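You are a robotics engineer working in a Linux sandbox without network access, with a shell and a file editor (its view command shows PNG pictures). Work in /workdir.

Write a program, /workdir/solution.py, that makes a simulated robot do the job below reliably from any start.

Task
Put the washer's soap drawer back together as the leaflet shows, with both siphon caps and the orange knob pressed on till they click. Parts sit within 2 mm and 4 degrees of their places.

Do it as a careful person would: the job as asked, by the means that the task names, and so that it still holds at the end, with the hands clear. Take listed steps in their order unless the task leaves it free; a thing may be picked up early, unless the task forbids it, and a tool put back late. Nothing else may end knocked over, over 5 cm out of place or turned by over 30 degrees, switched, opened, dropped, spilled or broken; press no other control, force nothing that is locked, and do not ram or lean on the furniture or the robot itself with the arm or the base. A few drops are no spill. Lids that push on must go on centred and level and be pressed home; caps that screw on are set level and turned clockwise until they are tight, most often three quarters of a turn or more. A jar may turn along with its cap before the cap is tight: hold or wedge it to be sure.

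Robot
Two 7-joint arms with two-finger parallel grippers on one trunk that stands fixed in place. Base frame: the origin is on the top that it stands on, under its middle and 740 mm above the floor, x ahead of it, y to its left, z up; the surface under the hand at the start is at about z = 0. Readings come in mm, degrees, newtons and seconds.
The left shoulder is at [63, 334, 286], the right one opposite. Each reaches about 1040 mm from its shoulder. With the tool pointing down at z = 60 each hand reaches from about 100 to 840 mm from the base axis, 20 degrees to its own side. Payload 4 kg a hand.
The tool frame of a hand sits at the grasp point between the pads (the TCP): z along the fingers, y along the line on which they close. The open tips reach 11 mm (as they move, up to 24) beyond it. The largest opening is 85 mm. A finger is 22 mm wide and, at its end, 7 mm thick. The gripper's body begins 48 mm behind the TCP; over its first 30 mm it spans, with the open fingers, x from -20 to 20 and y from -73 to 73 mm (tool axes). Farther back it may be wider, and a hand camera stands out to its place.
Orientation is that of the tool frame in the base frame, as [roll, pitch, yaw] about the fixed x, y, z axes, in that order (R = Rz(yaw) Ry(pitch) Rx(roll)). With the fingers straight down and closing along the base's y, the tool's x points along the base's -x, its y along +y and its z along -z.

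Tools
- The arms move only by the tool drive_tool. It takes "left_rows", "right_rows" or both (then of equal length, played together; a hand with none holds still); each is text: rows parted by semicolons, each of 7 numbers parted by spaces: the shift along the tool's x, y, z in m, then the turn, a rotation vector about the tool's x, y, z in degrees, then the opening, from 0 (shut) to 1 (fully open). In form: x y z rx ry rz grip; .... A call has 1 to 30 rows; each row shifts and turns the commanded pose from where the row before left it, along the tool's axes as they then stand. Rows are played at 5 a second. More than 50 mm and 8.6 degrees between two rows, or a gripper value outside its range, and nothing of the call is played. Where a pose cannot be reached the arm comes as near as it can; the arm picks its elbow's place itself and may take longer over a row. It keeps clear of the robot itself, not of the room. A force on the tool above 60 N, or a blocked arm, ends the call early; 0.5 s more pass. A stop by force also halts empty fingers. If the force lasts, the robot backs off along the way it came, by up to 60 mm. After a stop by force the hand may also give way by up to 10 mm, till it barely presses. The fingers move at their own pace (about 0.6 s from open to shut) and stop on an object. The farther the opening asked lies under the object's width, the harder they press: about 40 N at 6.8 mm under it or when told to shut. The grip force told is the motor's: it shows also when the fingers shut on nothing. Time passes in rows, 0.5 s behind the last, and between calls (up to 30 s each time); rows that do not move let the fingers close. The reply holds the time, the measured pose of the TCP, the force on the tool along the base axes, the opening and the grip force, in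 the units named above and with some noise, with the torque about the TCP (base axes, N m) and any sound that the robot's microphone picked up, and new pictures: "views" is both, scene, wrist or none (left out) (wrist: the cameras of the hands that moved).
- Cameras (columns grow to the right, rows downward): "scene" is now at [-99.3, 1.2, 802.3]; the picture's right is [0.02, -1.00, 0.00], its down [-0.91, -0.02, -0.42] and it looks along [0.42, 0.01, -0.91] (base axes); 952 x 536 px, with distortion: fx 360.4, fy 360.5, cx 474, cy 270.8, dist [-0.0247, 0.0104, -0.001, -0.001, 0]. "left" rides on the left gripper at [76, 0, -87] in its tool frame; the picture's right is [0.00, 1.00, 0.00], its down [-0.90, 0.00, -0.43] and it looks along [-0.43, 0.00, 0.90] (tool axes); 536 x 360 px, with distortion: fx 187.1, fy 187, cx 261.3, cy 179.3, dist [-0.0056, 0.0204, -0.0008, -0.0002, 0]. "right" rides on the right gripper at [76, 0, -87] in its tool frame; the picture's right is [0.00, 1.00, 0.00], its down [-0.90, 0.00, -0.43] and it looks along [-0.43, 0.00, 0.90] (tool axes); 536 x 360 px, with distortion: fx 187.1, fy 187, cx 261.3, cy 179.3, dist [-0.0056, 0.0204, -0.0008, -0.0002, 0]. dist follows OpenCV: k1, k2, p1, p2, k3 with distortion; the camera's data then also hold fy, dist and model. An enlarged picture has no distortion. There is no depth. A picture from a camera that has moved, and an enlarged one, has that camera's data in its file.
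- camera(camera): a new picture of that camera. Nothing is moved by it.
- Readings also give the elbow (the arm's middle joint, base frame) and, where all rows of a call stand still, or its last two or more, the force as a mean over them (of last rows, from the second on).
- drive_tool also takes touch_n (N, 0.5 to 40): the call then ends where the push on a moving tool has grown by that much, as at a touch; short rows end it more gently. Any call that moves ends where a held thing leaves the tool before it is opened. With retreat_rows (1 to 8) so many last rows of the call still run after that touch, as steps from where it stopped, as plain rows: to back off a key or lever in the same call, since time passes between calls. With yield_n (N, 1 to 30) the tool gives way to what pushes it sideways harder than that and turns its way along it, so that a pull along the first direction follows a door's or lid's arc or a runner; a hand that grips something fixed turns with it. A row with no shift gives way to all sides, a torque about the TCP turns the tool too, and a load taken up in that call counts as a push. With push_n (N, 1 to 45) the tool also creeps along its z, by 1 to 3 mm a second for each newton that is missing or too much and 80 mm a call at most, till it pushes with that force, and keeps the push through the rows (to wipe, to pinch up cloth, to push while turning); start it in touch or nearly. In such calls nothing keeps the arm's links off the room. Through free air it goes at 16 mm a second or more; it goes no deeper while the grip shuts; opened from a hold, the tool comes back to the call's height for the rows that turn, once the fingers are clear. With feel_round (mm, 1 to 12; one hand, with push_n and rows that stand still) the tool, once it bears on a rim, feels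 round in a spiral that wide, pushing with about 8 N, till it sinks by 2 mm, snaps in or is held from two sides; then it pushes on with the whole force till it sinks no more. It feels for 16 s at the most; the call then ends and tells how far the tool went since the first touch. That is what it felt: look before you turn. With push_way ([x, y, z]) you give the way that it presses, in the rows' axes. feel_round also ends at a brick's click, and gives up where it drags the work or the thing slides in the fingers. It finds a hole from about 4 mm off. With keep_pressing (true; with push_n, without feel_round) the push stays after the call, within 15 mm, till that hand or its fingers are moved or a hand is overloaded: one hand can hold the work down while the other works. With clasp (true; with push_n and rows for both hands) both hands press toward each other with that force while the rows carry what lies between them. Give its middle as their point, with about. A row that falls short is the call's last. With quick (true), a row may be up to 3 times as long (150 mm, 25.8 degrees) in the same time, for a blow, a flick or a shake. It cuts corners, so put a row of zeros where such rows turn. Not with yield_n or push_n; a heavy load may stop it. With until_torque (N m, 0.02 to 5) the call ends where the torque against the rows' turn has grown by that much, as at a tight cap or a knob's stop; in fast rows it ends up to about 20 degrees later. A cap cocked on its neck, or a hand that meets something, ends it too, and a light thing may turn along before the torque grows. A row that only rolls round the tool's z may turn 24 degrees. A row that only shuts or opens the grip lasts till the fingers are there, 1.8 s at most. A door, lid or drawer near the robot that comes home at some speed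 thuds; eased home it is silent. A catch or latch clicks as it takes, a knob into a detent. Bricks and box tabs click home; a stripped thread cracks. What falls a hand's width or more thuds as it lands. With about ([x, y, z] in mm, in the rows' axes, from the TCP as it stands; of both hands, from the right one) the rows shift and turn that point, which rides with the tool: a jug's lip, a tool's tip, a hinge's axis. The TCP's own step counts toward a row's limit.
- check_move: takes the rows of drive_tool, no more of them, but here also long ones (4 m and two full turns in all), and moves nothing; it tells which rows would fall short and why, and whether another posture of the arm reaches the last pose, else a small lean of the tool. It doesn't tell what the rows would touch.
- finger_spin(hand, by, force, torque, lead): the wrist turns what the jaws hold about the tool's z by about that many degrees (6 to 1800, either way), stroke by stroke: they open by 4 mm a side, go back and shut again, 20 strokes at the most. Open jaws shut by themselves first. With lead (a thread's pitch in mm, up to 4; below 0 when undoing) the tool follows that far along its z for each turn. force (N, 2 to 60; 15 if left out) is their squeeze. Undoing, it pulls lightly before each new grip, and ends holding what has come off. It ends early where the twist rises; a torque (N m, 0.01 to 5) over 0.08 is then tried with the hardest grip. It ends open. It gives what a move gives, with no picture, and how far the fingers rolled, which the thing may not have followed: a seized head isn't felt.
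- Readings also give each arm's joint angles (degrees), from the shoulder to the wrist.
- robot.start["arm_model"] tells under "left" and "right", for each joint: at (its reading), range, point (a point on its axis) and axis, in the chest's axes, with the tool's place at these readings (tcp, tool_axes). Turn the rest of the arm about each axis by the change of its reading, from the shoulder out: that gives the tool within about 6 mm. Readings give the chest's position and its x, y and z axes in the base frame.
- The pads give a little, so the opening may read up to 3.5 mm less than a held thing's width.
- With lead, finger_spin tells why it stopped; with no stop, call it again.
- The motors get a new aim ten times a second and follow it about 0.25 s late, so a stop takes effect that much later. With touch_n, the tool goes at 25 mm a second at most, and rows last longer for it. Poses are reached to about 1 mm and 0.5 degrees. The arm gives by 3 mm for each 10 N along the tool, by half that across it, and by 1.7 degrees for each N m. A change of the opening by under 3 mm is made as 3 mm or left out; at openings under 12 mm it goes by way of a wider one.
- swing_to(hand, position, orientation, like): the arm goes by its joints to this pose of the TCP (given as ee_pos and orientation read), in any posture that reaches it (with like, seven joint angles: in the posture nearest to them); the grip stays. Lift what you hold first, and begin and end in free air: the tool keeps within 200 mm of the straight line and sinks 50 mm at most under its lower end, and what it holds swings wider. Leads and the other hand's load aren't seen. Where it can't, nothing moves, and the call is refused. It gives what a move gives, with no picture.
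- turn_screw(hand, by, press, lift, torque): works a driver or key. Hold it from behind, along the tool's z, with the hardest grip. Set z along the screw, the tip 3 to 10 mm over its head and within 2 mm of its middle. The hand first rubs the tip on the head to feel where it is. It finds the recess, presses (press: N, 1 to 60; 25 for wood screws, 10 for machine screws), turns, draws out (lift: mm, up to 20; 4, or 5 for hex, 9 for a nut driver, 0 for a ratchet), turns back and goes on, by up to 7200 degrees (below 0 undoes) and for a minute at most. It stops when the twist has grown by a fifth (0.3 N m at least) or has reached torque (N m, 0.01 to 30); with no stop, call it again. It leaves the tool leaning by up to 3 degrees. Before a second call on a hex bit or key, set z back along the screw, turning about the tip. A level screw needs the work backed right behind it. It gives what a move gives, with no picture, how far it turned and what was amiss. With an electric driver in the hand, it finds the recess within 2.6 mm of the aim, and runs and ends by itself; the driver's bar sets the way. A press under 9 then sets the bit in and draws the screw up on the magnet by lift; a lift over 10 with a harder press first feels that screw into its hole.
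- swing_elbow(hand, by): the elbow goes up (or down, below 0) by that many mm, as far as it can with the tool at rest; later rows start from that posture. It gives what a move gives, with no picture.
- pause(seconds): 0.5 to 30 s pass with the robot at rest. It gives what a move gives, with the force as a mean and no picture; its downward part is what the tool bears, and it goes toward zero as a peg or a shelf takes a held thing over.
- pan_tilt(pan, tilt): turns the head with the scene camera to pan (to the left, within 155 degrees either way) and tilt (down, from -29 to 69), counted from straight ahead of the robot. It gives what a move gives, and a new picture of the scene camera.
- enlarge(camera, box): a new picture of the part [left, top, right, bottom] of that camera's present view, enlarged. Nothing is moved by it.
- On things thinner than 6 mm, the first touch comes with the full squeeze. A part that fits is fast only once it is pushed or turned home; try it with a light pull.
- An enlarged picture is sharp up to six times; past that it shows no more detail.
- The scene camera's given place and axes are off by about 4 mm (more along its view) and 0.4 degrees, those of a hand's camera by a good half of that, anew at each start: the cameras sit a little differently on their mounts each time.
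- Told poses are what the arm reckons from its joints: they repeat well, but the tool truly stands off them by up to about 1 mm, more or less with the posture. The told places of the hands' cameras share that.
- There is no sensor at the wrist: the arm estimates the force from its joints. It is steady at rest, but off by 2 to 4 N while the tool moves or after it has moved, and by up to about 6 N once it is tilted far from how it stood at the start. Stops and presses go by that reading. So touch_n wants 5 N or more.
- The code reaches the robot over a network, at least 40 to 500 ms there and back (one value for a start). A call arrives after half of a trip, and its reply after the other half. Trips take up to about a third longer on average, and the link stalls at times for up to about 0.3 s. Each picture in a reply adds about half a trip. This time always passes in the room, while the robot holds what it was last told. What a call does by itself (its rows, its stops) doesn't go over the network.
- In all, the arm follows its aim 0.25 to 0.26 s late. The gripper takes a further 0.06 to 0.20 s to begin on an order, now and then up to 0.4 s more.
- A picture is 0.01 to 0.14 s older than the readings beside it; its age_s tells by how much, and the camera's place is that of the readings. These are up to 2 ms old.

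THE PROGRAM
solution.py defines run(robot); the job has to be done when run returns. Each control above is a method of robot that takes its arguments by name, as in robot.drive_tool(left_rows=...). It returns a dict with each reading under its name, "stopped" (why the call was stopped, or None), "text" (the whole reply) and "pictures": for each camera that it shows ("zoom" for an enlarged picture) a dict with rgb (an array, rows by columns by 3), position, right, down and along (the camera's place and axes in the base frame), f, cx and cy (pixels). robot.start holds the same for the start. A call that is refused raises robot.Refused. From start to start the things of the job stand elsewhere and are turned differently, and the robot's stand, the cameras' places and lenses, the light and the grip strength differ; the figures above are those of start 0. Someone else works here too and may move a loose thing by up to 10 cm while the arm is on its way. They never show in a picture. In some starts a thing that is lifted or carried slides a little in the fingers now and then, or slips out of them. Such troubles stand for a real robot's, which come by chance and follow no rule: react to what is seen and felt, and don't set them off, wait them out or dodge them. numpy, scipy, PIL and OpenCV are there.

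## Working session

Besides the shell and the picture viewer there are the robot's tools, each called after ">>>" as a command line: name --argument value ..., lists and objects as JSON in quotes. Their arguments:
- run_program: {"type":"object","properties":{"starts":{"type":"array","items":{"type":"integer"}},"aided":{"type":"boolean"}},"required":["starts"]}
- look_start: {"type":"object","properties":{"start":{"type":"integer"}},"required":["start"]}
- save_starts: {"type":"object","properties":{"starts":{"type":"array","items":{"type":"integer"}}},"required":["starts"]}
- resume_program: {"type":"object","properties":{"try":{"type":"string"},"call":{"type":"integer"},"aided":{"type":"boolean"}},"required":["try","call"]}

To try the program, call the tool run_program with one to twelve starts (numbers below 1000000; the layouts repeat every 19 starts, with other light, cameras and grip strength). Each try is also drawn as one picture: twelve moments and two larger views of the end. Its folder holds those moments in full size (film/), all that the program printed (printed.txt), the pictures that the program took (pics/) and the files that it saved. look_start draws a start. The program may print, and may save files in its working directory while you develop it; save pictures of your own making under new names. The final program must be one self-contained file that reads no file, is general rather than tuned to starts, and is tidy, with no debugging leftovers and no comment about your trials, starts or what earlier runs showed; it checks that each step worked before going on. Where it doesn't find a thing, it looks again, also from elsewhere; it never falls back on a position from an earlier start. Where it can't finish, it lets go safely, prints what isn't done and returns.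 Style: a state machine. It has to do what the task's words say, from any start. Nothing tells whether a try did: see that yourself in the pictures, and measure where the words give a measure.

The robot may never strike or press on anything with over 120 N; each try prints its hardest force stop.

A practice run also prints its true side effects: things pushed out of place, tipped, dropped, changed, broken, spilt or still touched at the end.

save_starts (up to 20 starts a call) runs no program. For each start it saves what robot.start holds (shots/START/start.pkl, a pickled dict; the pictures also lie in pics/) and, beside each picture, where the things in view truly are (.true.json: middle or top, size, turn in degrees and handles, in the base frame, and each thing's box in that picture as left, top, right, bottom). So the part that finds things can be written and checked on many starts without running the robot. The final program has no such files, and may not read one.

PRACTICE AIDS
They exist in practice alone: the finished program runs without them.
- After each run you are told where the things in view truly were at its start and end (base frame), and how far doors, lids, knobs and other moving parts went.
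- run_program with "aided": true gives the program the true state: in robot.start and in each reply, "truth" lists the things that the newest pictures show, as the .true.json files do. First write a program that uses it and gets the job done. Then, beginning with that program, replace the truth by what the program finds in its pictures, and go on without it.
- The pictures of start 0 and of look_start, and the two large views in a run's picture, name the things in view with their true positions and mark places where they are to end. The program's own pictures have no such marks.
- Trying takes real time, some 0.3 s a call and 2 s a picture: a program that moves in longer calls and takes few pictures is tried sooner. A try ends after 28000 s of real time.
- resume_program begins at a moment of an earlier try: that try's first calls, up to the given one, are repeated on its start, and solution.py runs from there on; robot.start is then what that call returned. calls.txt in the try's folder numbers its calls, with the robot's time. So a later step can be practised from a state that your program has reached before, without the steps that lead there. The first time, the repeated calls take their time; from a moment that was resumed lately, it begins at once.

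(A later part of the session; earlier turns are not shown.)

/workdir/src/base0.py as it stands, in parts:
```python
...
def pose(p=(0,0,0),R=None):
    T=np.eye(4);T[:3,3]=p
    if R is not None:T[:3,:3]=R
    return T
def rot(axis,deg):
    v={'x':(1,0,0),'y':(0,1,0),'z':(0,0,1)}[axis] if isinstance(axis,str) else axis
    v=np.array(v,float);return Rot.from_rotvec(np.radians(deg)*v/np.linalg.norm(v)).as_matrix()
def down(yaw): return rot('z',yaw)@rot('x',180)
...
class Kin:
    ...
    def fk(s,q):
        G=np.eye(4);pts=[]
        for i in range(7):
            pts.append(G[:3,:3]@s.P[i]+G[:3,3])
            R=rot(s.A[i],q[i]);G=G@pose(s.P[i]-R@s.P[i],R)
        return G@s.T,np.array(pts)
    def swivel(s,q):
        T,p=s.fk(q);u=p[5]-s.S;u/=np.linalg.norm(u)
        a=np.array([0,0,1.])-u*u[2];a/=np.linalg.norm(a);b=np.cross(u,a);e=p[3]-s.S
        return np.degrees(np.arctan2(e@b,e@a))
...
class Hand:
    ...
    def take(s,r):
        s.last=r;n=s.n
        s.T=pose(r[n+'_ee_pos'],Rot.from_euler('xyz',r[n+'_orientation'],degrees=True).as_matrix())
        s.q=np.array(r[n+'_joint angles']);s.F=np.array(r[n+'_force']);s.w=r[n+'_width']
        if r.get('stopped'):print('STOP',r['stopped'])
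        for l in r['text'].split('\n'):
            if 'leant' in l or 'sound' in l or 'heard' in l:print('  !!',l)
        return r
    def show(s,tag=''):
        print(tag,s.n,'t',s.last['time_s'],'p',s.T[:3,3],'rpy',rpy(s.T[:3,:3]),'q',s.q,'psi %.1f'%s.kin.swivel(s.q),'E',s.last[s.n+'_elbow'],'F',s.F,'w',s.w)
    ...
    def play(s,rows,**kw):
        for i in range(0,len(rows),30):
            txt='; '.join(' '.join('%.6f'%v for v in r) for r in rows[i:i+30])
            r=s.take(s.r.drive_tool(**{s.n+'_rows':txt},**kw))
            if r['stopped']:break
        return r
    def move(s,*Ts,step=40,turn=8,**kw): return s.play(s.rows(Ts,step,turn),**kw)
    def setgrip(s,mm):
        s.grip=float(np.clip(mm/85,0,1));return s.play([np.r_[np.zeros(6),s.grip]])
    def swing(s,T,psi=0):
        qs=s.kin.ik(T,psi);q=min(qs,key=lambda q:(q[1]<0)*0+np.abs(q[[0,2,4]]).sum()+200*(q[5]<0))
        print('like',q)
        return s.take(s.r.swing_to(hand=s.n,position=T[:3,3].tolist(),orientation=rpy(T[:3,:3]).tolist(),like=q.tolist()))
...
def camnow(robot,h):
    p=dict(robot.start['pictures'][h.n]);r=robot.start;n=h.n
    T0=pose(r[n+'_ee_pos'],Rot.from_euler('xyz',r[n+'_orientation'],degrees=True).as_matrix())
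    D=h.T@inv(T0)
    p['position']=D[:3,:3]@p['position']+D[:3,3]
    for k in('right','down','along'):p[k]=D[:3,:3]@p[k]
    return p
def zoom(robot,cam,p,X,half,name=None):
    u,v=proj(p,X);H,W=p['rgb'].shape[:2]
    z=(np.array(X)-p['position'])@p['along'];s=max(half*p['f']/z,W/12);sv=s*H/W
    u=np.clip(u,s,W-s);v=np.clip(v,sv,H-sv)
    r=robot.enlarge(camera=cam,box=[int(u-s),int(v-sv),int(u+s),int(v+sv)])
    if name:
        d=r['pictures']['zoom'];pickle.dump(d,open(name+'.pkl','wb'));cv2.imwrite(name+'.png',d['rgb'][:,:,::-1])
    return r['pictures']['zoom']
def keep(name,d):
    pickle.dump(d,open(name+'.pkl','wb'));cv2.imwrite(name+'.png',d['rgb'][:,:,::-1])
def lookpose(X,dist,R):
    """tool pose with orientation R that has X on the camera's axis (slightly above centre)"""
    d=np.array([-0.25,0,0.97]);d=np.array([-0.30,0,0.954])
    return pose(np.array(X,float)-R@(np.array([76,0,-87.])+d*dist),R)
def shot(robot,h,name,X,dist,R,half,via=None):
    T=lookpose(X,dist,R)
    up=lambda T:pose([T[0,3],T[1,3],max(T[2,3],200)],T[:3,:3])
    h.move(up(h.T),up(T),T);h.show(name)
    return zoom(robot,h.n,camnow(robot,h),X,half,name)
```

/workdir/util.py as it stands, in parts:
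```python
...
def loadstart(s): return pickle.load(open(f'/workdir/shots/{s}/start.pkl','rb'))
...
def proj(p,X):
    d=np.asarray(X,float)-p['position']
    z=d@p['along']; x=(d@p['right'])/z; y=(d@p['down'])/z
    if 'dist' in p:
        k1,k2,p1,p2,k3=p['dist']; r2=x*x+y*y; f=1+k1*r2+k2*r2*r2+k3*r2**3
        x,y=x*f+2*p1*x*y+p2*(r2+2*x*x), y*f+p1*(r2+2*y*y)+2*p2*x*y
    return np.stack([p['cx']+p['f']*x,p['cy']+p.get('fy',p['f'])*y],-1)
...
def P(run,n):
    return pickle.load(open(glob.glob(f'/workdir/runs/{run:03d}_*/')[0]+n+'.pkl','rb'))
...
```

View /workdir/v/a.png

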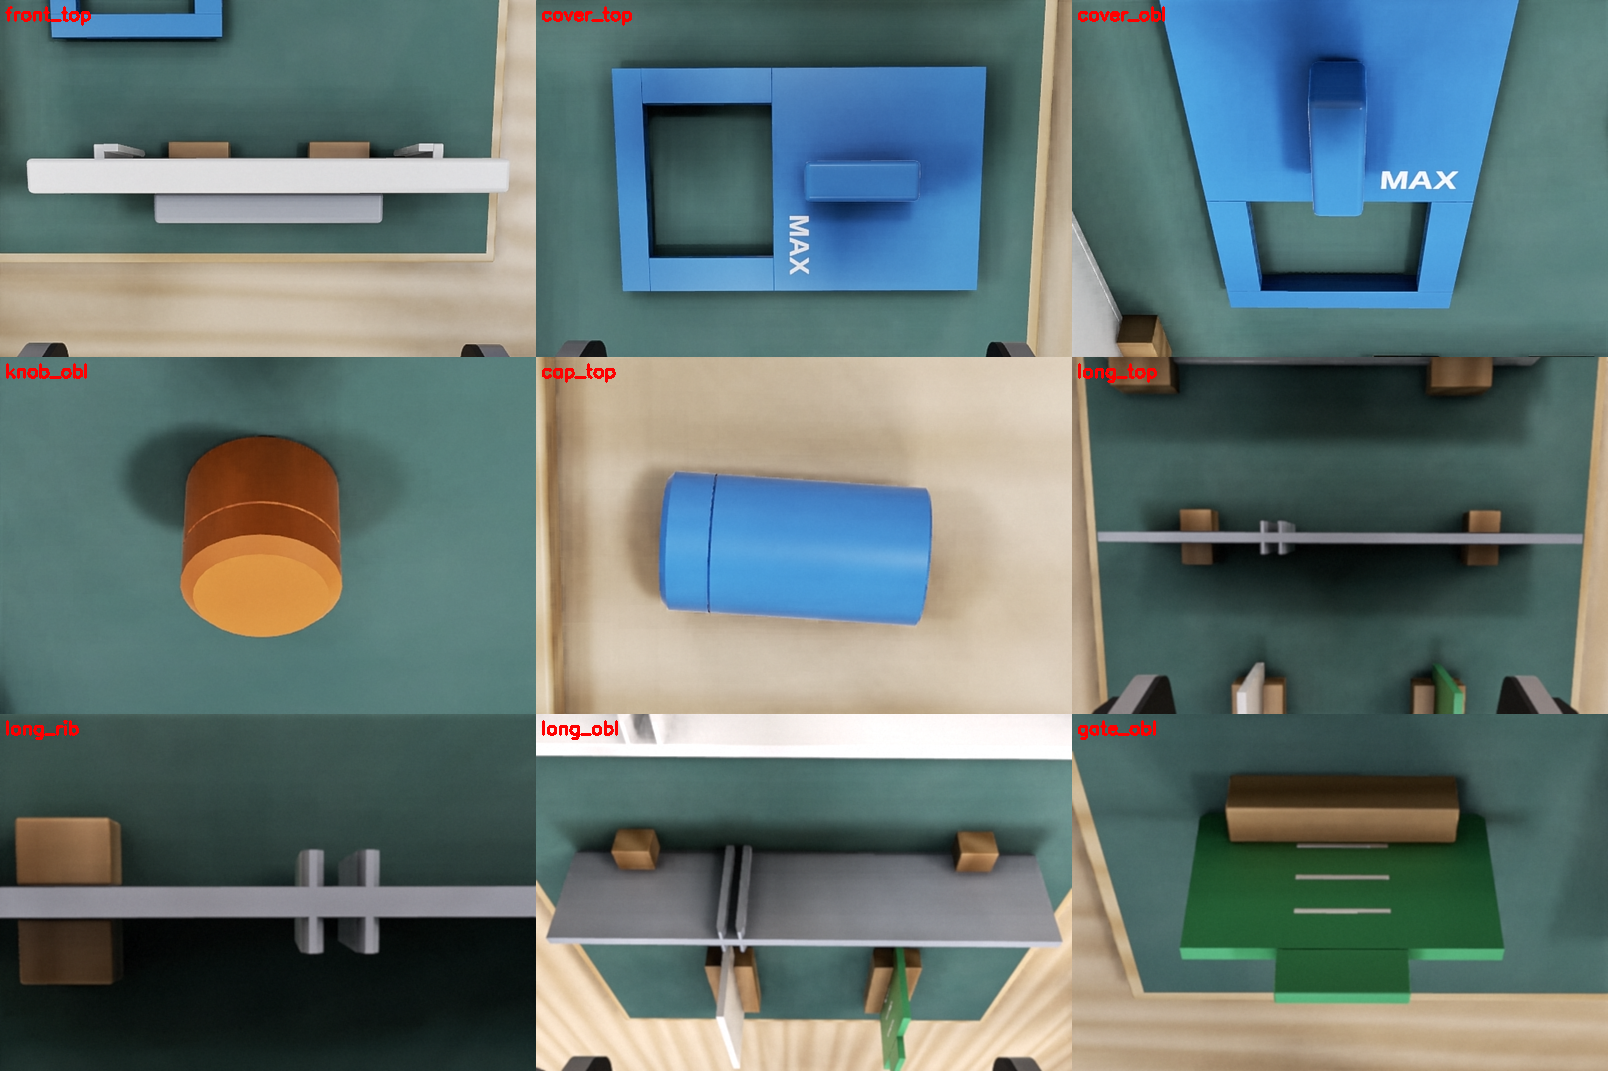

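View /workdir/v/b.png

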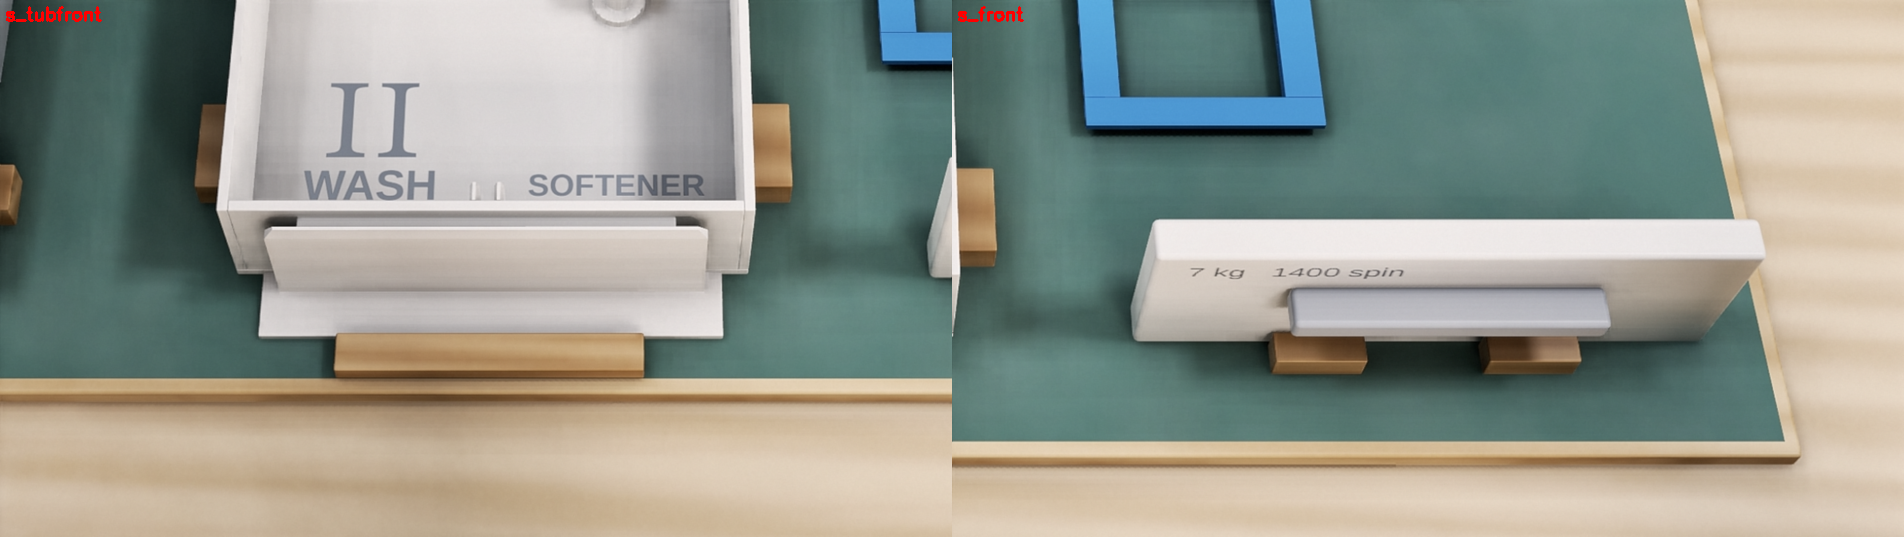

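```bash
cd /workdir && cat >> util.py << 'EOF'
from scipy import ndimage as ndi
def prof(p,a,b,thr=6,w=(0,0,0),off=(320,40,0)):
    a=np.array(a,float)+off;b=np.array(b,float)+off;n=int(np.linalg.norm(b-a)/0.05)
    X=np.linspace(a,b,n);v=0
    for k in np.linspace(-1,1,7):
        uv=proj(p,X+k*np.array(w));v=v+np.stack([ndi.map_coordinates(p['rgb'][...,c].astype(float),[uv[:,1],uv[:,0]],order=3) for c in range(3)],1)/7
    px=np.linalg.norm(uv[-1]-uv[0])/n
    g=ndi.gaussian_filter1d(v,0.4/px,axis=0,order=1)/px;m=np.linalg.norm(g,axis=1)/1.73
    k=int(np.argmax(abs(b-a)))
    return ' '.join('%.1f(%+d)'%((X[i]-off)[k],m[i]*np.sign(g[i].sum())) for i in range(1,n-1) if m[i]>thr and m[i]>=m[i-1] and m[i]>m[i+1])
EOF
python3 -c "
from util import *
p=P(5,'tub_all');print(p['position']-[320,40,0])
print('all y',prof(p,(0,-95,64),(0,95,64),w=(5,0,0)))
print('all x',prof(p,(-125,30,64),(135,30,64),w=(0,5,0)))
p=P(5,'tub_rear');print(p['position']-[320,40,0])
print('rear x',prof(p,(100,20,64),(135,20,64),w=(0,5,0)))
print('rear ribs y',prof(p,(114,-12,64),(114,12,64),3,w=(1,0,0)))
print('rear ribs x',prof(p,(100,3.7,64),(125,3.7,64),3))
p=P(5,'tub_mid');print(p['position']-[320,40,0])
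print('mid x',prof(p,(100,20,64),(135,20,64),w=(0,5,0)))
p=P(5,'tub_front');print(p['position']-[320,40,0])
print('front x',prof(p,(-125,50,64),(-90,50,64),3,w=(0,5,0)))
print('front x z12',prof(p,(-145,50,12),(-110,50,12),3,w=(0,5,0)))
print('front ribs y',prof(p,(-94,-12,64),(-94,12,64),3,w=(1,0,0)))
print('front ribs x',prof(p,(-100,3.7,64),(-85,3.7,64),3))
print('ledge y',prof(p,(-116,-85,12),(-116,85,12),w=(1,0,0)))
print('plate y',prof(p,(-106.5,-75,58),(-106.5,75,58),w=(.5,0,0)))
p=P(5,'tub_frontR');print(p['position']-[320,40,0])
print('frontR x',prof(p,(-125,-55,60),(-90,-55,60),3,w=(0,2,0)))
print('frontR x',prof(p,(-125,-78,64),(-90,-78,64),3,w=(0,2,0)))
print('frontR y',prof(p,(-106.5,-90,58),(-106.5,-50,58),3,w=(.3,0,0)))
print('frontR y',prof(p,(-102.5,-90,58),(-102.5,-50,58),3,w=(.3,0,0)))
print('frontR y',prof(p,(-80,-90,64),(-80,-70,64),3,w=(3,0,0)))
p=P(5,'front_top');print(p['position']-[320,40,0])
print('F x',prof(p,(-125,-240,81),(-70,-240,81),3,w=(0,5,0)))
print('F y',prof(p,(-96,-345,80),(-96,-135,80),5,w=(2,0,0)))
p=P(5,'cover_top');print(p['position']-[320,40,0])
print('C x',prof(p,(-35,-160,18),(120,-160,18),5,w=(0,2,0)))
print('C y',prof(p,(0,-225,18),(0,-125,18),5,w=(2,0,0)))
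print('C hx',prof(p,(30,-175,36),(100,-175,36),3,w=(0,2,0)))
print('C hy',prof(p,(65,-190,36),(65,-160,36),3,w=(5,0,0)))
p=P(5,'long_top');print(p['position']-[320,40,0])
print('L x',prof(p,(-110,175,60),(110,175,60),5))
p=P(5,'long_rib');print(p['position']-[320,40,0])
print('L y',prof(p,(50,165,60),(50,185,60),5,w=(2,0,0)))
print('L rib x',prof(p,(15,179.5,60),(50,179.5,60),3,w=(0,1,0)))
print('L rib x',prof(p,(15,170.5,60),(50,170.5,60),3,w=(0,1,0)))
"

```

```text
[ -1.2  -0.7 321.4]
all y -88.3(-8) -87.0(+98) -85.4(-8) -83.4(-30) -73.9(-9) -72.6(-8) -70.2(-18) -68.9(+8) -67.3(+10) -45.1(+31) -37.8(-8) -33.6(-8) -29.3(-7) -28.3(+9) 63.5(-8) 65.5(-13) 66.8(+32) 68.6(+10) 79.7(-12) 80.6(+26) 81.4(-7) 82.2(+20) 83.4(-122) 84.6(+8)
all x -117.0(-11) -115.9(+14) -114.0(-9) -110.0(+7) -107.9(+82) -106.6(-103) -104.1(+45) -103.1(-6) -102.1(+65) -100.9(-9) -98.8(-23) -84.8(-14) -82.7(-8) -81.3(+10) -79.2(+8) -77.1(+7) -65.0(-30) -63.5(+10) -61.3(-11) -59.7(+15) -58.0(-11) -56.4(+25) -53.6(+6) -52.2(-40) -51.0(+20) -30.8(-23) -29.6(+41) 72.8(-6) 93.9(-8) 95.9(-10) 98.7(+6) 114.9(+14) 117.1(+6) 118.4(-51) 132.3(-49) 133.7(+78)
[ 75.4  -0.8 261.1]
rear x 106.7(+12) 108.3(+6) 117.7(-77) 118.5(+9) 121.8(-10) 122.4(+10) 123.4(-22) 124.1(+31)
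rear ribs y -6.4(-12) -5.7(+16) -4.5(-41) -3.7(+9) -2.1(+4) -1.3(+3) 1.3(-9) 2.2(+24) 3.4(-24) 4.0(+3) 4.9(+4) 6.2(+4)
rear ribs x 101.7(-10) 103.0(-9) 104.4(+28) 105.2(+17) 106.6(-17) 108.1(-14) 111.6(-3) 113.3(-6) 114.3(+41) 115.0(-4) 117.0(+10) 117.7(-75) 118.5(+10) 119.4(+4) 121.1(+7) 121.8(-21) 122.6(+15) 123.4(-21) 124.1(+28) 124.7(-7)
[ 28.3  -0.9 260.8]
mid x 114.8(+18) 118.2(-52) 118.9(+7) 129.9(-7) 131.3(-50) 132.7(+75)
[-105.8   -1.6  261.9]
front x -120.8(-7) -120.0(+95) -119.3(-6) -109.5(-4) -108.9(+25) -107.5(+14) -106.8(-88) -106.0(+27) -104.6(-4) -103.6(-7) -102.7(-37) -101.9(+99) -101.3(-6) -98.4(-87) -97.5(+7) -96.5(+3)
front x z12 -144.6(-3) -143.5(-4) -141.3(-12) -140.5(+13) -137.4(+12) -136.4(-31) -124.8(-23) -123.7(+80) -122.7(-8) -122.0(+3) -121.4(+3) -115.6(-4) -114.6(-3) -113.5(-3) -111.8(-4) -110.6(-6)
front ribs y -5.8(+29) -5.1(-74) -4.2(+23) -0.5(-7) 0.1(+13) 0.9(-14) 1.7(+61) 2.7(-29) 3.7(-15) 4.3(+3)
front ribs x -99.3(+3) -98.5(-51) -97.7(+6) -96.0(+4) -94.3(+9) -92.5(+11)
ledge y -79.1(-7) -78.0(+105) -77.2(-10) 73.1(+12) 74.1(-100) 75.0(+6)
plate y -72.7(-11) -72.1(+83) -71.2(-31) -65.8(-9) -63.8(+6) 67.6(+31) 68.5(-81) 69.9(-60)
[-109.4  -72.4  231.3]
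frontR x -121.7(-31) -121.3(+30) -121.0(-54) -120.7(+69) -120.2(+6) -119.9(+6) -118.2(+4) -109.5(+5) -109.2(-7) -108.9(+46) -108.7(-9) -107.9(+5) -107.2(+5) -106.8(-48) -106.3(+3) -106.0(-37) -105.7(+23) -105.1(+8) -103.1(-7) -102.3(-34) -102.0(+55) -101.8(+35) -98.6(-9) -98.2(-45) -97.8(+7)
frontR x -120.4(+11) -104.0(-8) -103.7(+81) -103.4(-11) -103.1(+4) -102.9(+5) -101.9(+7) -98.9(-6) -98.4(-63) -98.1(+4)
frontR y -77.1(+3) -76.9(-8) -76.7(+87) -76.3(-14) -74.0(-3) -73.1(-3) -72.1(-7) -71.9(+41) -71.5(-5) -70.5(-4) -69.8(-4) -69.3(-5) -68.9(-3)
frontR y -86.3(-3) -85.6(+19) -85.3(+25) -84.9(+16) -82.7(-7) -81.9(+8) -81.5(+5) -73.4(-3) -71.5(-4) -70.8(-5) -70.2(-10) -69.3(-3) -62.2(+4) -61.9(+10) -61.6(-24) -61.2(+33) -60.9(-10)
frontR y -87.2(+4) -86.9(-6) -86.6(+55) -86.3(-4) -83.4(-27) -83.0(+12) -82.8(-3) -81.9(-4) -81.1(+4) -80.7(-40) -72.3(-13) -72.0(+5) -71.5(-9) -70.9(+11) -70.2(+5)
[ -98.6 -241.1  298.6]
F x -116.2(-7) -115.4(+79) -114.8(-7) -113.4(-3) -107.0(-5) -105.6(-9) -104.5(-30) -103.6(+99) -102.9(-6) -91.3(-10) -90.8(+6) -90.1(-89) -89.3(+6)
F y -335.5(+12) -334.6(+6) -146.4(-5) -145.3(-97) -144.6(+6)
[  40.9 -176.2  221.1]
C x -29.0(+36) -19.1(+6) -18.3(-59) -16.0(+5) 29.7(+51) 108.3(+6) 108.9(-46)
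C y -218.6(-7) -218.0(+73) -217.3(-7) -205.8(+7) -205.0(-79) -204.2(-19) -199.6(+17) -151.9(-15) -147.7(+20) -146.9(+74) -146.3(-10) -135.2(+12) -134.5(-65)
C hx 30.8(+40) 39.2(-4) 40.3(-3) 41.0(-3) 41.6(+16) 42.6(+7) 80.2(-3) 80.8(-9) 81.3(+6) 81.8(-12) 82.3(+4)
C hy -189.3(-4) -188.4(-3) -185.9(-4) -184.3(-3) -183.5(-7) -183.0(+34) -181.8(+17) -181.1(-7) -170.8(+18) -170.2(-20) -169.2(+6) -168.7(-26) -168.3(+3) -166.0(+4) -164.7(+3)
[  1.4 176.1 259.2]
L x -109.0(-27) -108.1(+28)
[ 40.5 176.  220.7]
L y 173.9(+39) 178.2(-50)
L rib x 25.3(+34) 26.0(+14) 27.2(-30) 27.8(-8) 28.5(+3) 31.2(-11) 33.2(+29) 34.2(+18) 35.3(-30) 35.9(-4) 36.3(+5) 36.7(-3) 37.4(-20)
L rib x 25.3(+36) 26.1(+4) 27.2(-26) 27.9(-7) 28.5(+5) 31.2(-3) 33.2(+32) 34.2(+10) 35.3(-22) 35.9(-6) 36.3(+6) 36.7(-11)
```

```bash
cd /workdir && cat > t1.py << 'EOF'
import sys,re;sys.path.insert(0,'src')
from base0 import *
from util import loadstart
d=loadstart(1)
K={h:Kin(d['arm_model'][h],np.array(d['chest position'])) for h in('left','right')}
def parse(fn):
    out={'left':[],'right':[]}
    for l in open(fn):
        m=re.search(r'(left|right) t .* p \[(.*?)\] rpy \[(.*?)\] q \[(.*?)\]',l)
        if m: out[m[1]].append([np.array(m[i].split(),float) for i in(2,3,4)])
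    return out
def jac(k,q):
    G=np.eye(4);P=[];A=[]
    for i in range(7):
        P.append(G[:3,:3]@k.P[i]+G[:3,3]);A.append(G[:3,:3]@k.A[i])
        R=rot(k.A[i],q[i]);G=G@pose(k.P[i]-R@k.P[i],R)
    T=G@k.T;P=np.array(P);A=np.array(A)
    return T,np.vstack([np.cross(A,T[:3,3]-P).T/1000,A.T])
def sim(k,q,Ts,W):
    q=q.copy()
    for T1 in Ts:
      T0=k.fk(q)[0];rv=Rot.from_matrix(T0[:3,:3].T@T1[:3,:3]).as_rotvec()
      for s in np.r_[np.linspace(0,1,30)[1:],1,1]:
        T,J=jac(k,q);p=T0[:3,3]+(T1[:3,3]-T0[:3,3])*s;R=T0[:3,:3]@Rot.from_rotvec(rv*s).as_matrix()
        e=np.r_[(p-T[:3,3])/1000,Rot.from_matrix(R@T[:3,:3].T).as_rotvec()]
        q+=np.degrees(W*(J.T@np.linalg.solve((J*W)@J.T+1e-6*np.eye(6),e)))
    return q
for fn,up in(('runs/004_start1/printed.txt',0),('runs/005_start1/printed.txt',1)):
  o=parse(fn)
  for h in('right','left'):
    L=o[h][1:] if not up else o[h]
    for a,b in zip(L[:-1],L[1:]):
        T0=pose(a[0],Rot.from_euler('xyz',a[1],degrees=True).as_matrix());T=pose(b[0],Rot.from_euler('xyz',b[1],degrees=True).as_matrix())
        u=lambda T:pose([T[0,3],T[1,3],max(T[2,3],200)],T[:3,:3])
        q=sim(K[h],a[2],[u(T0),u(T),T] if up else [T],np.ones(7))
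        print(h,'psi %.1f -> %.1f  model %.1f'%(K[h].swivel(a[2]),K[h].swivel(b[2]),K[h].swivel(q)),q-b[2])
EOF
python3 t1.py
```

```text
right psi 1.4 -> 3.6  model 3.4 [ 0.26 -0.07  0.48  0.13 -0.12 -0.15  0.13]
right psi 3.6 -> 15.0  model 15.3 [-0.17  0.04 -0.45  0.1   0.12  0.04 -0.12]
right psi 15.0 -> 2.7  model 2.7 [-0.28 -0.03 -0.2   0.05 -0.02 -0.11 -0.09]
right psi 2.7 -> 8.9  model 9.0 [-0.1   0.05 -0.12  0.04  0.01 -0.06 -0.11]
right psi 8.9 -> 21.0  model 21.5 [-0.39  0.24 -0.76  0.02  0.58  0.08 -0.51]
right psi 21.0 -> 25.6  model 26.1 [-0.25  0.21 -0.62 -0.04  0.45  0.12 -0.29]
right psi 25.6 -> -3.3  model -3.3 [ 0.05  0.03  0.1   0.03 -0.02 -0.    0.  ]
right psi -3.3 -> 1.9  model 1.8 [ 0.03  0.06  0.07 -0.   -0.06 -0.04  0.09]
right psi 1.9 -> 0.3  model 0.3 [ 0.13  0.04  0.17  0.06 -0.04 -0.08  0.07]
right psi 0.3 -> 0.5  model 0.5 [ 0.15 -0.    0.14  0.01  0.07 -0.09  0.02]
right psi 0.5 -> 2.2  model 2.1 [ 0.05 -0.    0.05  0.08 -0.02 -0.05  0.01]
left psi -1.2 -> 0.9  model 0.8 [-0.15 -0.03 -0.28  0.05  0.04 -0.07 -0.04]
right psi 1.6 -> 6.7  model 7.4 [-1.86  0.22 -2.36 -0.01  1.07 -0.07 -1.04]
right psi 6.7 -> 9.9  model 9.7 [ 0.33 -0.03  0.49 -0.05 -0.43  0.04  0.43]
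right psi 9.9 -> 9.4  model 9.3 [ 0.31 -0.02  0.42  0.04 -0.44 -0.    0.58]
right psi 9.4 -> 7.3  model 7.1 [ 0.66 -0.03  0.8   0.13 -0.47 -0.18  0.44]
right psi 7.3 -> 7.1  model 6.8 [ 0.91 -0.09  1.15  0.04 -1.16  0.07  1.23]
right psi 7.1 -> 9.7  model 13.5 [-2.13  0.51 -4.72 -0.03  2.95  0.81 -2.23]
right psi 9.7 -> -0.2  model -0.5 [ 0.26  0.01  0.47 -0.01 -0.29  0.06  0.25]
right psi -0.2 -> 2.6  model 3.4 [-0.56  0.08 -1.05 -0.04  0.69 -0.2  -0.61]
right psi 2.6 -> -12.8  model -6.5 [16.11  1.5  11.04  0.27  4.97  1.62 -8.45]
right psi -12.8 -> -7.1  model -5.3 [-2.11 -0.12 -3.05 -0.14  1.11 -0.46 -1.65]
right psi -7.1 -> 5.0  model 2.3 [ 5.53 -0.33  6.97  0.25 -4.36  1.28  4.58]
right psi 5.0 -> -8.5  model -5.2 [-2.88 -0.24 -4.8  -0.21  2.59 -0.73 -2.55]
right psi -8.5 -> -10.1  model -10.3 [ 0.13  0.07  0.22 -0.02 -0.06  0.11  0.14]
right psi -10.1 -> 6.8  model 7.6 [-1.55  0.3  -1.93 -0.1  -6.41 -0.56  6.36]
left psi -0.4 -> -2.8  model -2.5 [ 1.01 -0.07  1.21  0.13 -0.34 -0.05  0.43]
left psi -2.8 -> -4.8  model -4.7 [ 0.28  0.01  0.27 -0.03 -0.14  0.03  0.2 ]
left psi -4.8 -> -2.0  model -9.7 [ -9.44   1.17 -13.66  -0.42   5.52   2.78  -6.71]
left psi -2.0 -> 9.5  model 9.8 [ 0.33  0.09  0.47  0.07 -0.18 -0.04  0.27]
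left psi 9.5 -> -3.7  model -8.6 [11.75 -0.74  7.91  0.28  5.97  0.6  -8.19]
left psi -3.7 -> -26.4  model -27.3 [-0.46  0.37 -1.09 -0.1   0.54  0.33 -0.59]
```

```bash
cd /workdir && cat > src/e3.py << 'EOF'
def run(robot):
    L=Hand(robot,'left');R=Hand(robot,'right')
    L.swing(pose([400,450,330],down(0)));L.show()
    R.swing(pose([400,-200,330],down(0)));R.show()
    top=lambda yaw,t=0:down(yaw)@rot('y',17.5+t)
    T=pose([330,-50,200],down(0))
    def err(tag):
        print(tag,R.last['time_s'],R.T[:3,3]-T[:3,3],Rot.from_matrix(R.T[:3,:3]@T[:3,:3].T).as_rotvec(degrees=True),R.F)
    R.move(T);err('first')
    for i in range(2):
        R.take(robot.pause(seconds=0.5));err('pause')
    for i in range(5):
        R.move(T);err('again')
    for i in range(6):
        R.play([np.r_[0.0003,0,0,0,0,0,1]]);err('x+.3')
    for i in range(6):
        R.play([np.r_[0,0.0003,0,0,0,0,1]]);err('y+.3')
    for i in range(6):
        R.play([np.r_[0,0,0,0,0,0.15,1]]);err('rz+.15')
    for i in range(4):
        R.move(T);err('again')
    for i in range(4):
        R.play([np.r_[0,0,0.002,0,0,0,1]]*5);err('z 10')
    R.move(T)
    # gripper seen by the other hand
    for yaw,nm in((90,'face'),(0,'side')):
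        R.move(pose([330,-80,200],down(yaw)))
        if yaw==90:
            L.move(lookpose([330,-80,260],300,top(90,-65)));L.show()
        for w in (85,40,20,0):
            R.setgrip(w);R.show()
            p=zoom(robot,'left',camnow(robot,L),[330,-80,250],140)
            p['T']=R.T;p['w']=R.w;keep(f'g_{nm}{w}',p)
            if yaw==0:
                p=robot.camera(camera='right')['pictures']['right'];p['T']=R.T;p['w']=R.w;keep(f'own{w}',p)
    L.move(pose([400,380,330],down(0)))
    for w in (0,20,50):
        R.setgrip(w)
        R.move(pose([420,-260,45],down(0)))if w==0 else None
        r=R.move(pose([420,-260,20],down(0)),step=2,touch_n=5);R.show('touch%d'%w)
        if w==0:print(r['text'])
        R.move(pose([420,-260,45],down(0)))
    R.setgrip(35)
    R.move(pose([383,-135,120],down(0)),pose([383,-135,45],down(0)))
    R.setgrip(0);R.show('cover')
    print(R.last['text'])
    R.move(pose([383,-135,150],down(0)))
    R.move(pose([340,0,200],down(0)@rot('x',50)));R.show()
    L.move(lookpose([320,10,185],200,top(90,-80)));L.show()
    p=zoom(robot,'left',camnow(robot,L),[320,10,185],100);p['T']=R.T;keep('cov_under',p)
    L.move(pose([400,380,330],down(0)))
    R.move(pose([383,-135,150],down(0)),pose([383,-135,47],down(0)));R.setgrip(35)
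    R.move(pose([383,-135,200],down(0)));R.setgrip(85)
    shot(robot,R,'cap_end',[518,-350,10],190,top(-90,-45),30) if 0 else None
    shot(robot,R,'rib_rear',[435,40,58],190,top(180,-50),25) if 0 else None
    shot(robot,R,'rib_front',[225,40,58],175,top(0,-60),25)
    shot(robot,R,'rib_side',[362,120,58],190,top(-90,-55),25)
    shot(robot,R,'post',[400,0,35],200,top(90,-50),35)
    shot(robot,R,'post2',[400,80,40],200,top(-90,-50),35)
    shot(robot,R,'hook',[232,-128,60],175,top(0,-45),30)
    R.move(pose([400,-200,330],down(0)))
    shot(robot,L,'lrib',[352,210,35],175,top(-90,-60),50)
    shot(robot,L,'lrib2',[352,210,55],165,top(-90,-60),20)
    shot(robot,L,'cap_end',[424,-377,10],200,top(-90,-50),30) if 0 else None
EOF
cat src/base0.py src/e3.py > solution.py
```

```text
(no output)
```

>>> run_program --starts '[1]'

```text
start 1: the program ran to its end; ended at 137 s after 98 calls; force stops 0; side effects: none; picture: runs/006_start1/film.png
truly, at the start (base frame, mm): long grey divider middle [320.0, 215.0, 34.0], turned -90.0 degrees; short white divider middle [365.0, 325.0, 34.0], turned -90.0 degrees; green liquid gate middle [265.0, 325.0, 41.0], turned -90.0 degrees; blue softener cover middle [362.0, -135.0, 23.0], turned -90.0 degrees; white drawer front middle [222.0, -200.0, 45.0], turned -90.0 degrees; blue siphon cap middle [424.0, -358.0, 10.0], turned -94.0 degrees; yellow siphon cap middle [518.0, -335.0, 10.0], turned 172.0 degrees; orange release knob middle [377.0, -236.0, 20.0], turned 26.0 degrees; soap drawer leaflet middle [581.0, 54.0, 133.0], turned -92.0 degrees; soap drawer tub middle [319.0, 40.0, 37.0], turned -90.0 degrees; green work board middle [320.0, 40.0, 12.0], turned -90.0 degrees
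truly, at the end (base frame, mm): long grey divider middle [320.0, 215.0, 34.0], turned -90.0 degrees; short white divider middle [365.0, 325.0, 34.0], turned -90.0 degrees; green liquid gate middle [265.0, 325.0, 41.0], turned -90.0 degrees; blue softener cover middle [362.0, -136.0, 23.0], turned -90.0 degrees; white drawer front middle [222.0, -200.0, 45.0], turned -90.0 degrees; blue siphon cap middle [424.0, -358.0, 10.0], turned -94.0 degrees; yellow siphon cap middle [518.0, -335.0, 10.0], turned 172.0 degrees; orange release knob middle [377.0, -236.0, 20.0], turned 26.0 degrees; soap drawer tub middle [319.0, 40.0, 37.0], turned -90.0 degrees; green work board middle [320.0, 40.0, 12.0], turned -90.0 degrees; soap drawer leaflet middle [581.0, 54.0, 133.0], turned -92.0 degrees
9.8    0.     0. ] q [ 28.7  34.   -2.8 119.2   3.2  26.8 -33.8] psi 2.7 E [269.0, -222.0, 634.8] F [ 1.4 -1.1  1.2] w 14.1
time_s: 93.4
left_ee_pos: [401.1, 380.3, 330.8]
left_orientation: [-180.0, -0.1, -0.2]
left_force: [0.3, -0.9, -0.3]
left_mean force: [0.35, -0.96, -0.29]
left_torque: [0.23, 0.13, -0.1]
left_width: 85.1
left_gripper_force: 0.1
left_joint angles: [-8.0, 5.0, 0.7, 96.9, -0.1, 78.1, 8.9]
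left_elbow: [96.1, 340.0, 705.0]
right_ee_pos: [383.2, -135.5, 45.3]
right_orientation: [-179.8, 0.0, 0.0]
right_force: [1.4, -1.1, 1.2]
right_mean force: [0.98, -0.79, 1.17]
right_torque: [0.27, 0.09, 0.02]
right_width: 14.1
right_gripper_force: 37.2
right_joint angles: [28.7, 34.0, -2.8, 119.2, 3.2, 26.8, -33.8]
right_elbow: [269.0, -222.0, 634.8]
right joints allow a turn about the tool's z of: [210.0, -270.0]
chest position: [0.0, 0.1, 286.0]
chest axes: [[1.0, 0.0, 0.0], [0.0, 1.0, 0.0], [0.0, 0.0, 1.0]]
head pan, tilt: [3.7, 61.1]
 right t 96.9 p [339.1   0.9 199.4] rpy [-130.3    0.     0.2] q [-25.1  36.3 -61.2 130.3 -62.5  14.8  35.5] psi 34.2 E [278.0, -442.1, 627.9] F [ 2.5 -1.   2.3] w 14.1
 left t 100.3 p [320.7  93.9 246.4] rpy [179.8  62.5  90.3] q [ -8.2  20.    0.5 138.1 -71.8  67.7 -23.4] psi -0.9 E [202.0, 355.8, 680.9] F [1.7 0.9 0.9] w 85.1
rib_front right t 113.2 p [262.   40.1 132. ] rpy [179.8  42.5   0. ] q [ 34.8  49.5 -12.8  81.8 -19.5  81.5 -37.4] psi 11.2 E [325.1, -152.1, 560.0] F [ 1.8 -2.   3.1] w 84.8
rib_side right t 117.4 p [362.5  76.8 144.7] rpy [-179.7   37.6  -90. ] q [ 28.8  29.3  -9.3 118.5 -72.6  26.2 -60.7] psi 5.8 E [242.0, -236.0, 652.9] F [1.4 0.  2.1] w 84.8
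post right t 120.9 p [378.   63.6 200.7] rpy [ 177.1   35.8 -165.1] q [ 117.8   42.4   81.3  117.9  -55.2   28.6 -172.6] psi -47.5 E [-64.9, -69.9, 592.1] F [1.3 0.5 1.8] w 84.8
post2 right t 124.5 p [399.7  36.3 136. ] rpy [179.7  32.4 -90.2] q [ 41.1  30.1  14.9 114.4 -66.   39.3 -65. ] psi -6.6 E [223.9, -193.8, 649.0] F [0.1 0.8 2.9] w 84.8
hook right t 128.4 p [ 247.7 -127.8  140.4] rpy [179.9  27.4   0. ] q [ 37.2  27.    7.9 114.6 -18.4  64.5 -17.5] psi -2.6 E [215.9, -219.1, 659.9] F [ 0.6 -0.5  2.7] w 84.8
lrib left t 134.6 p [352.2 173.4 110. ] rpy [179.9  42.9 -89.7] q [ 37.4  45.6 -21.4 100.7  36.4  80.2  10.6] psi -16.4 E [300.9, 152.9, 581.9] F [-1.  -0.8 -1.2] w 85.1
lrib2 left t 136.5 p [351.4 182.1 124.1] rpy [-180.    42.6  -90.2] q [ 36.8  43.1 -21.4 102.3  36.3  80.3  12. ] psi -15.8 E [292.0, 164.2, 595.0] F [-0.2  0.5 -0.7] w 85.1
```

```bash
cd /workdir && sed -n 5,75p runs/006_start1/printed.txt | grep -v -E '^(left_|chest|head|right_(j|e|t|g|w|o))' | cut -c1-150; python3 -c "
from util import *
show(6,['g_face85','g_face40','g_face20','g_face0','g_side85','g_side0','own85','own20','own0'],3)
show(6,['cov_under','rib_front','rib_side','post2','hook','lrib','lrib2'],3,'b')"
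```

```text
first 18.9 [ 0.3 -0.7  0.5] [-0.1 -0.2 -0.4] [1.4 0.2 0.2]
pause 20.0 [ 0.4 -0.6  0.5] [-0.1 -0.2 -0.3] [1.4 0.4 0.2]
pause 21.1 [ 0.4 -0.6  0.5] [-0.1 -0.2 -0.3] [1.6 0.3 0.2]
again 21.9 [ 0.4  0.4 -0.5] [-0.1 -0.2  0.2] [ 1.4 -1.7  0.7]
again 23.4 [-0.1 -0.2 -0.5] [0.3 0.3 0.2] [ 1.3 -0.8  2. ]
again 24.2 [-0.6  0.6  0.2] [-0.2  0.3 -0.4] [ 1.8 -0.1  1.8]
again 25.0 [ 0.7  0.2 -0.2] [-0.1 -0.5  0.1] [ 1.9 -0.1  1.7]
again 25.8 [-0.3 -0.1 -0.2] [0.3 0.  0.1] [ 0.7 -0.3  2.5]
x+.3 26.6 [-0.4  0.  -0.2] [0.3 0.  0.1] [ 0.6 -0.3  2.3]
x+.3 27.4 [-0.4  0.  -0.2] [0.3 0.  0.1] [ 0.6 -0.3  2.4]
x+.3 28.3 [0.7 0.  0.1] [0.3 0.  0.1] [ 1.7 -0.7  1.5]
x+.3 29.1 [0.6 0.1 0. ] [0.3 0.  0.1] [ 1.8 -0.5  1.5]
x+.3 29.9 [0.6 0.1 0.1] [0.3 0.  0.1] [ 1.6 -0.6  1.5]
x+.3 30.7 [0.6 0.1 0. ] [0.3 0.  0.1] [ 1.7 -0.6  1.6]
y+.3 31.4 [ 1.8 -1.   0. ] [0.3 0.  0.1] [ 1.1 -0.3  2. ]
y+.3 32.3 [ 1.7 -0.9  0. ] [0.3 0.  0.1] [ 1.3 -0.2  2. ]
y+.3 33.1 [ 1.7 -0.9  0. ] [0.3 0.  0.1] [ 1.3 -0.2  1.9]
y+.3 33.9 [ 1.7 -0.9  0. ] [0.3 0.  0.1] [ 1.1 -0.2  2. ]
y+.3 34.6 [ 1.7 -1.9 -0.3] [0.3 0.  0.1] [0.7 0.2 1.3]
y+.3 35.6 [ 1.7 -1.8 -0.3] [0.3 0.  0.1] [0.7 0.  1.3]
rz+.15 36.4 [ 1.7 -1.8 -0.3] [0.3 0.  0.1] [0.7 0.3 1.4]
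rz+.15 37.2 [ 0.7 -1.8 -0.2] [ 0.3 -0.  -0.4] [ 0.4 -1.4  0.8]
rz+.15 38.0 [ 0.8 -1.8 -0.1] [ 0.3 -0.  -0.4] [ 0.6 -1.6  0.9]
rz+.15 38.8 [ 0.8 -1.8 -0.2] [ 0.3 -0.  -0.4] [ 0.5 -1.4  0.8]
rz+.15 39.6 [ 0.8 -1.8 -0.2] [ 0.3 -0.  -0.9] [ 0.5 -1.9  0.5]
rz+.15 40.4 [ 0.8 -1.8 -0.2] [ 0.3 -0.  -0.9] [ 0.6 -1.9  0.6]
again 41.2 [ 0.8 -0.5 -0.2] [0. 0. 0.] [ 1.  -0.4  2. ]
again 42.0 [-0.1  0.5  1. ] [ 0.   0.  -0.1] [ 2.8 -0.2  1.9]
again 42.9 [ 0.  -0.5 -0.2] [ 0.   0.  -0.1] [ 2.  -1.1  1.2]
again 43.7 [-0.1  0.6  0. ] [ 0.   0.  -0.1] [ 1.6 -1.   0.8]
z 10 45.3 [ -0.4   0.1 -10.3] [ 0.   0.  -0.1] [ 1.6 -0.6  2.8]
z 10 46.9 [ -0.3   0.5 -20.4] [ 0.   0.  -0.1] [ 1.7 -0.7  2. ]
z 10 48.4 [ -0.2   0.  -30.1] [ 0.   0.  -0.1] [ 2.8 -0.4  2.5]
z 10 50.1 [ -0.1   0.3 -39.9] [ 0.   0.  -0.1] [2.  0.3 3.7]
 left t 57.0 p [328.7  76.1 384.1] rpy [179.9  47.6  90. ] q [  1.2  -3.2  -3.7 114.3 -50.7  72.4 -77.1] psi -0.7 E [35.9, 336.0, 706.0] F [ 2.2  1.6 
 right t 57.9 p [329.2 -79.8 199.5] rpy [-179.8    0.2   89.9] q [ 21.7  17.8 -26.8 109.1   9.7  55.6  37.1] psi 10.2 E [180.0, -289.0, 686.9] F [ 1.5
 right t 59.2 p [329.2 -79.7 199.4] rpy [-179.8    0.2   89.9] q [ 21.7  17.9 -26.8 109.1   9.7  55.6  37.1] psi 10.3 E [180.0, -289.0, 686.9] F [ 1.6
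 right t 60.4 p [329.2 -79.7 199.4] rpy [-179.8    0.2   89.9] q [ 21.7  17.9 -26.8 109.1   9.7  55.6  37. ] psi 10.3 E [180.0, -289.0, 686.9] F [ 1.6
 right t 61.8 p [329.2 -79.7 199.3] rpy [-179.8    0.2   89.9] q [ 21.7  17.9 -26.8 109.1   9.7  55.5  37. ] psi 10.3 E [180.0, -289.0, 686.9] F [ 1.6
 right t 66.3 p [330.7 -80.  201. ] rpy [-179.9    0.1    0. ] q [ 35.4  15.7  -8.7 109.6   2.7  54.8 -45.4] psi 3.9 E [154.9, -269.0, 690.8] F [1.2 0
 right t 68.0 p [330.7 -80.  201. ] rpy [-179.9    0.1    0. ] q [ 35.4  15.7  -8.7 109.6   2.7  54.8 -45.4] psi 3.9 E [154.9, -269.0, 690.8] F [ 1.4 
 right t 69.3 p [330.6 -80.  200.9] rpy [-179.9    0.1    0. ] q [ 35.4  15.7  -8.7 109.6   2.7  54.8 -45.4] psi 3.9 E [154.9, -269.0, 690.8] F [1.3 0
 right t 71.0 p [330.6 -80.1 200.9] rpy [-179.9    0.1    0. ] q [ 35.4  15.7  -8.7 109.6   2.7  54.8 -45.4] psi 3.9 E [154.9, -269.0, 690.8] F [1.3 0
STOP stopped in row 8 (right hand): the force on the tool changed by as much as was asked; the commanded pose now lies on the row's line, as far along
touch0 right t 79.7 p [ 420.  -259.8   32.7] rpy [179.7   0.1   0. ] q [  8.8  35.2  -3.1 121.3   5.1  23.8 -16. ] psi 3.0 E [300.1, -297.7, 630.0] F 
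time_s: 79.7
right_force: [1.9, -1.2, 1.7]
right joints allow a turn about the tool's z of: [230.0, -250.0]
stopped in row 8 (right hand): the force on the tool changed by as much as was asked; the commanded pose now lies on the row's line, as far along as t
STOP stopped in row 9 (right hand): the force on the tool changed by as much as was asked; the commanded pose now lies on the row's line, as far along
touch20 right t 84.1 p [ 420.  -260.3   33. ] rpy [-179.8    0.1   -0.1] q [  8.   35.1  -3.6 121.3   4.8  23.7 -15.4] psi 3.2 E [300.0, -302.0, 630.0
STOP stopped in row 10 (right hand): the force on the tool changed by as much as was asked; the commanded pose now lies on the row's line, as far alon
touch50 right t 88.7 p [ 420.5 -259.3   30. ] rpy [179.7   0.    0. ] q [  9.   35.6  -2.9 121.3   5.   23.3 -16. ] psi 2.9 E [302.0, -297.0, 628.0] F
```

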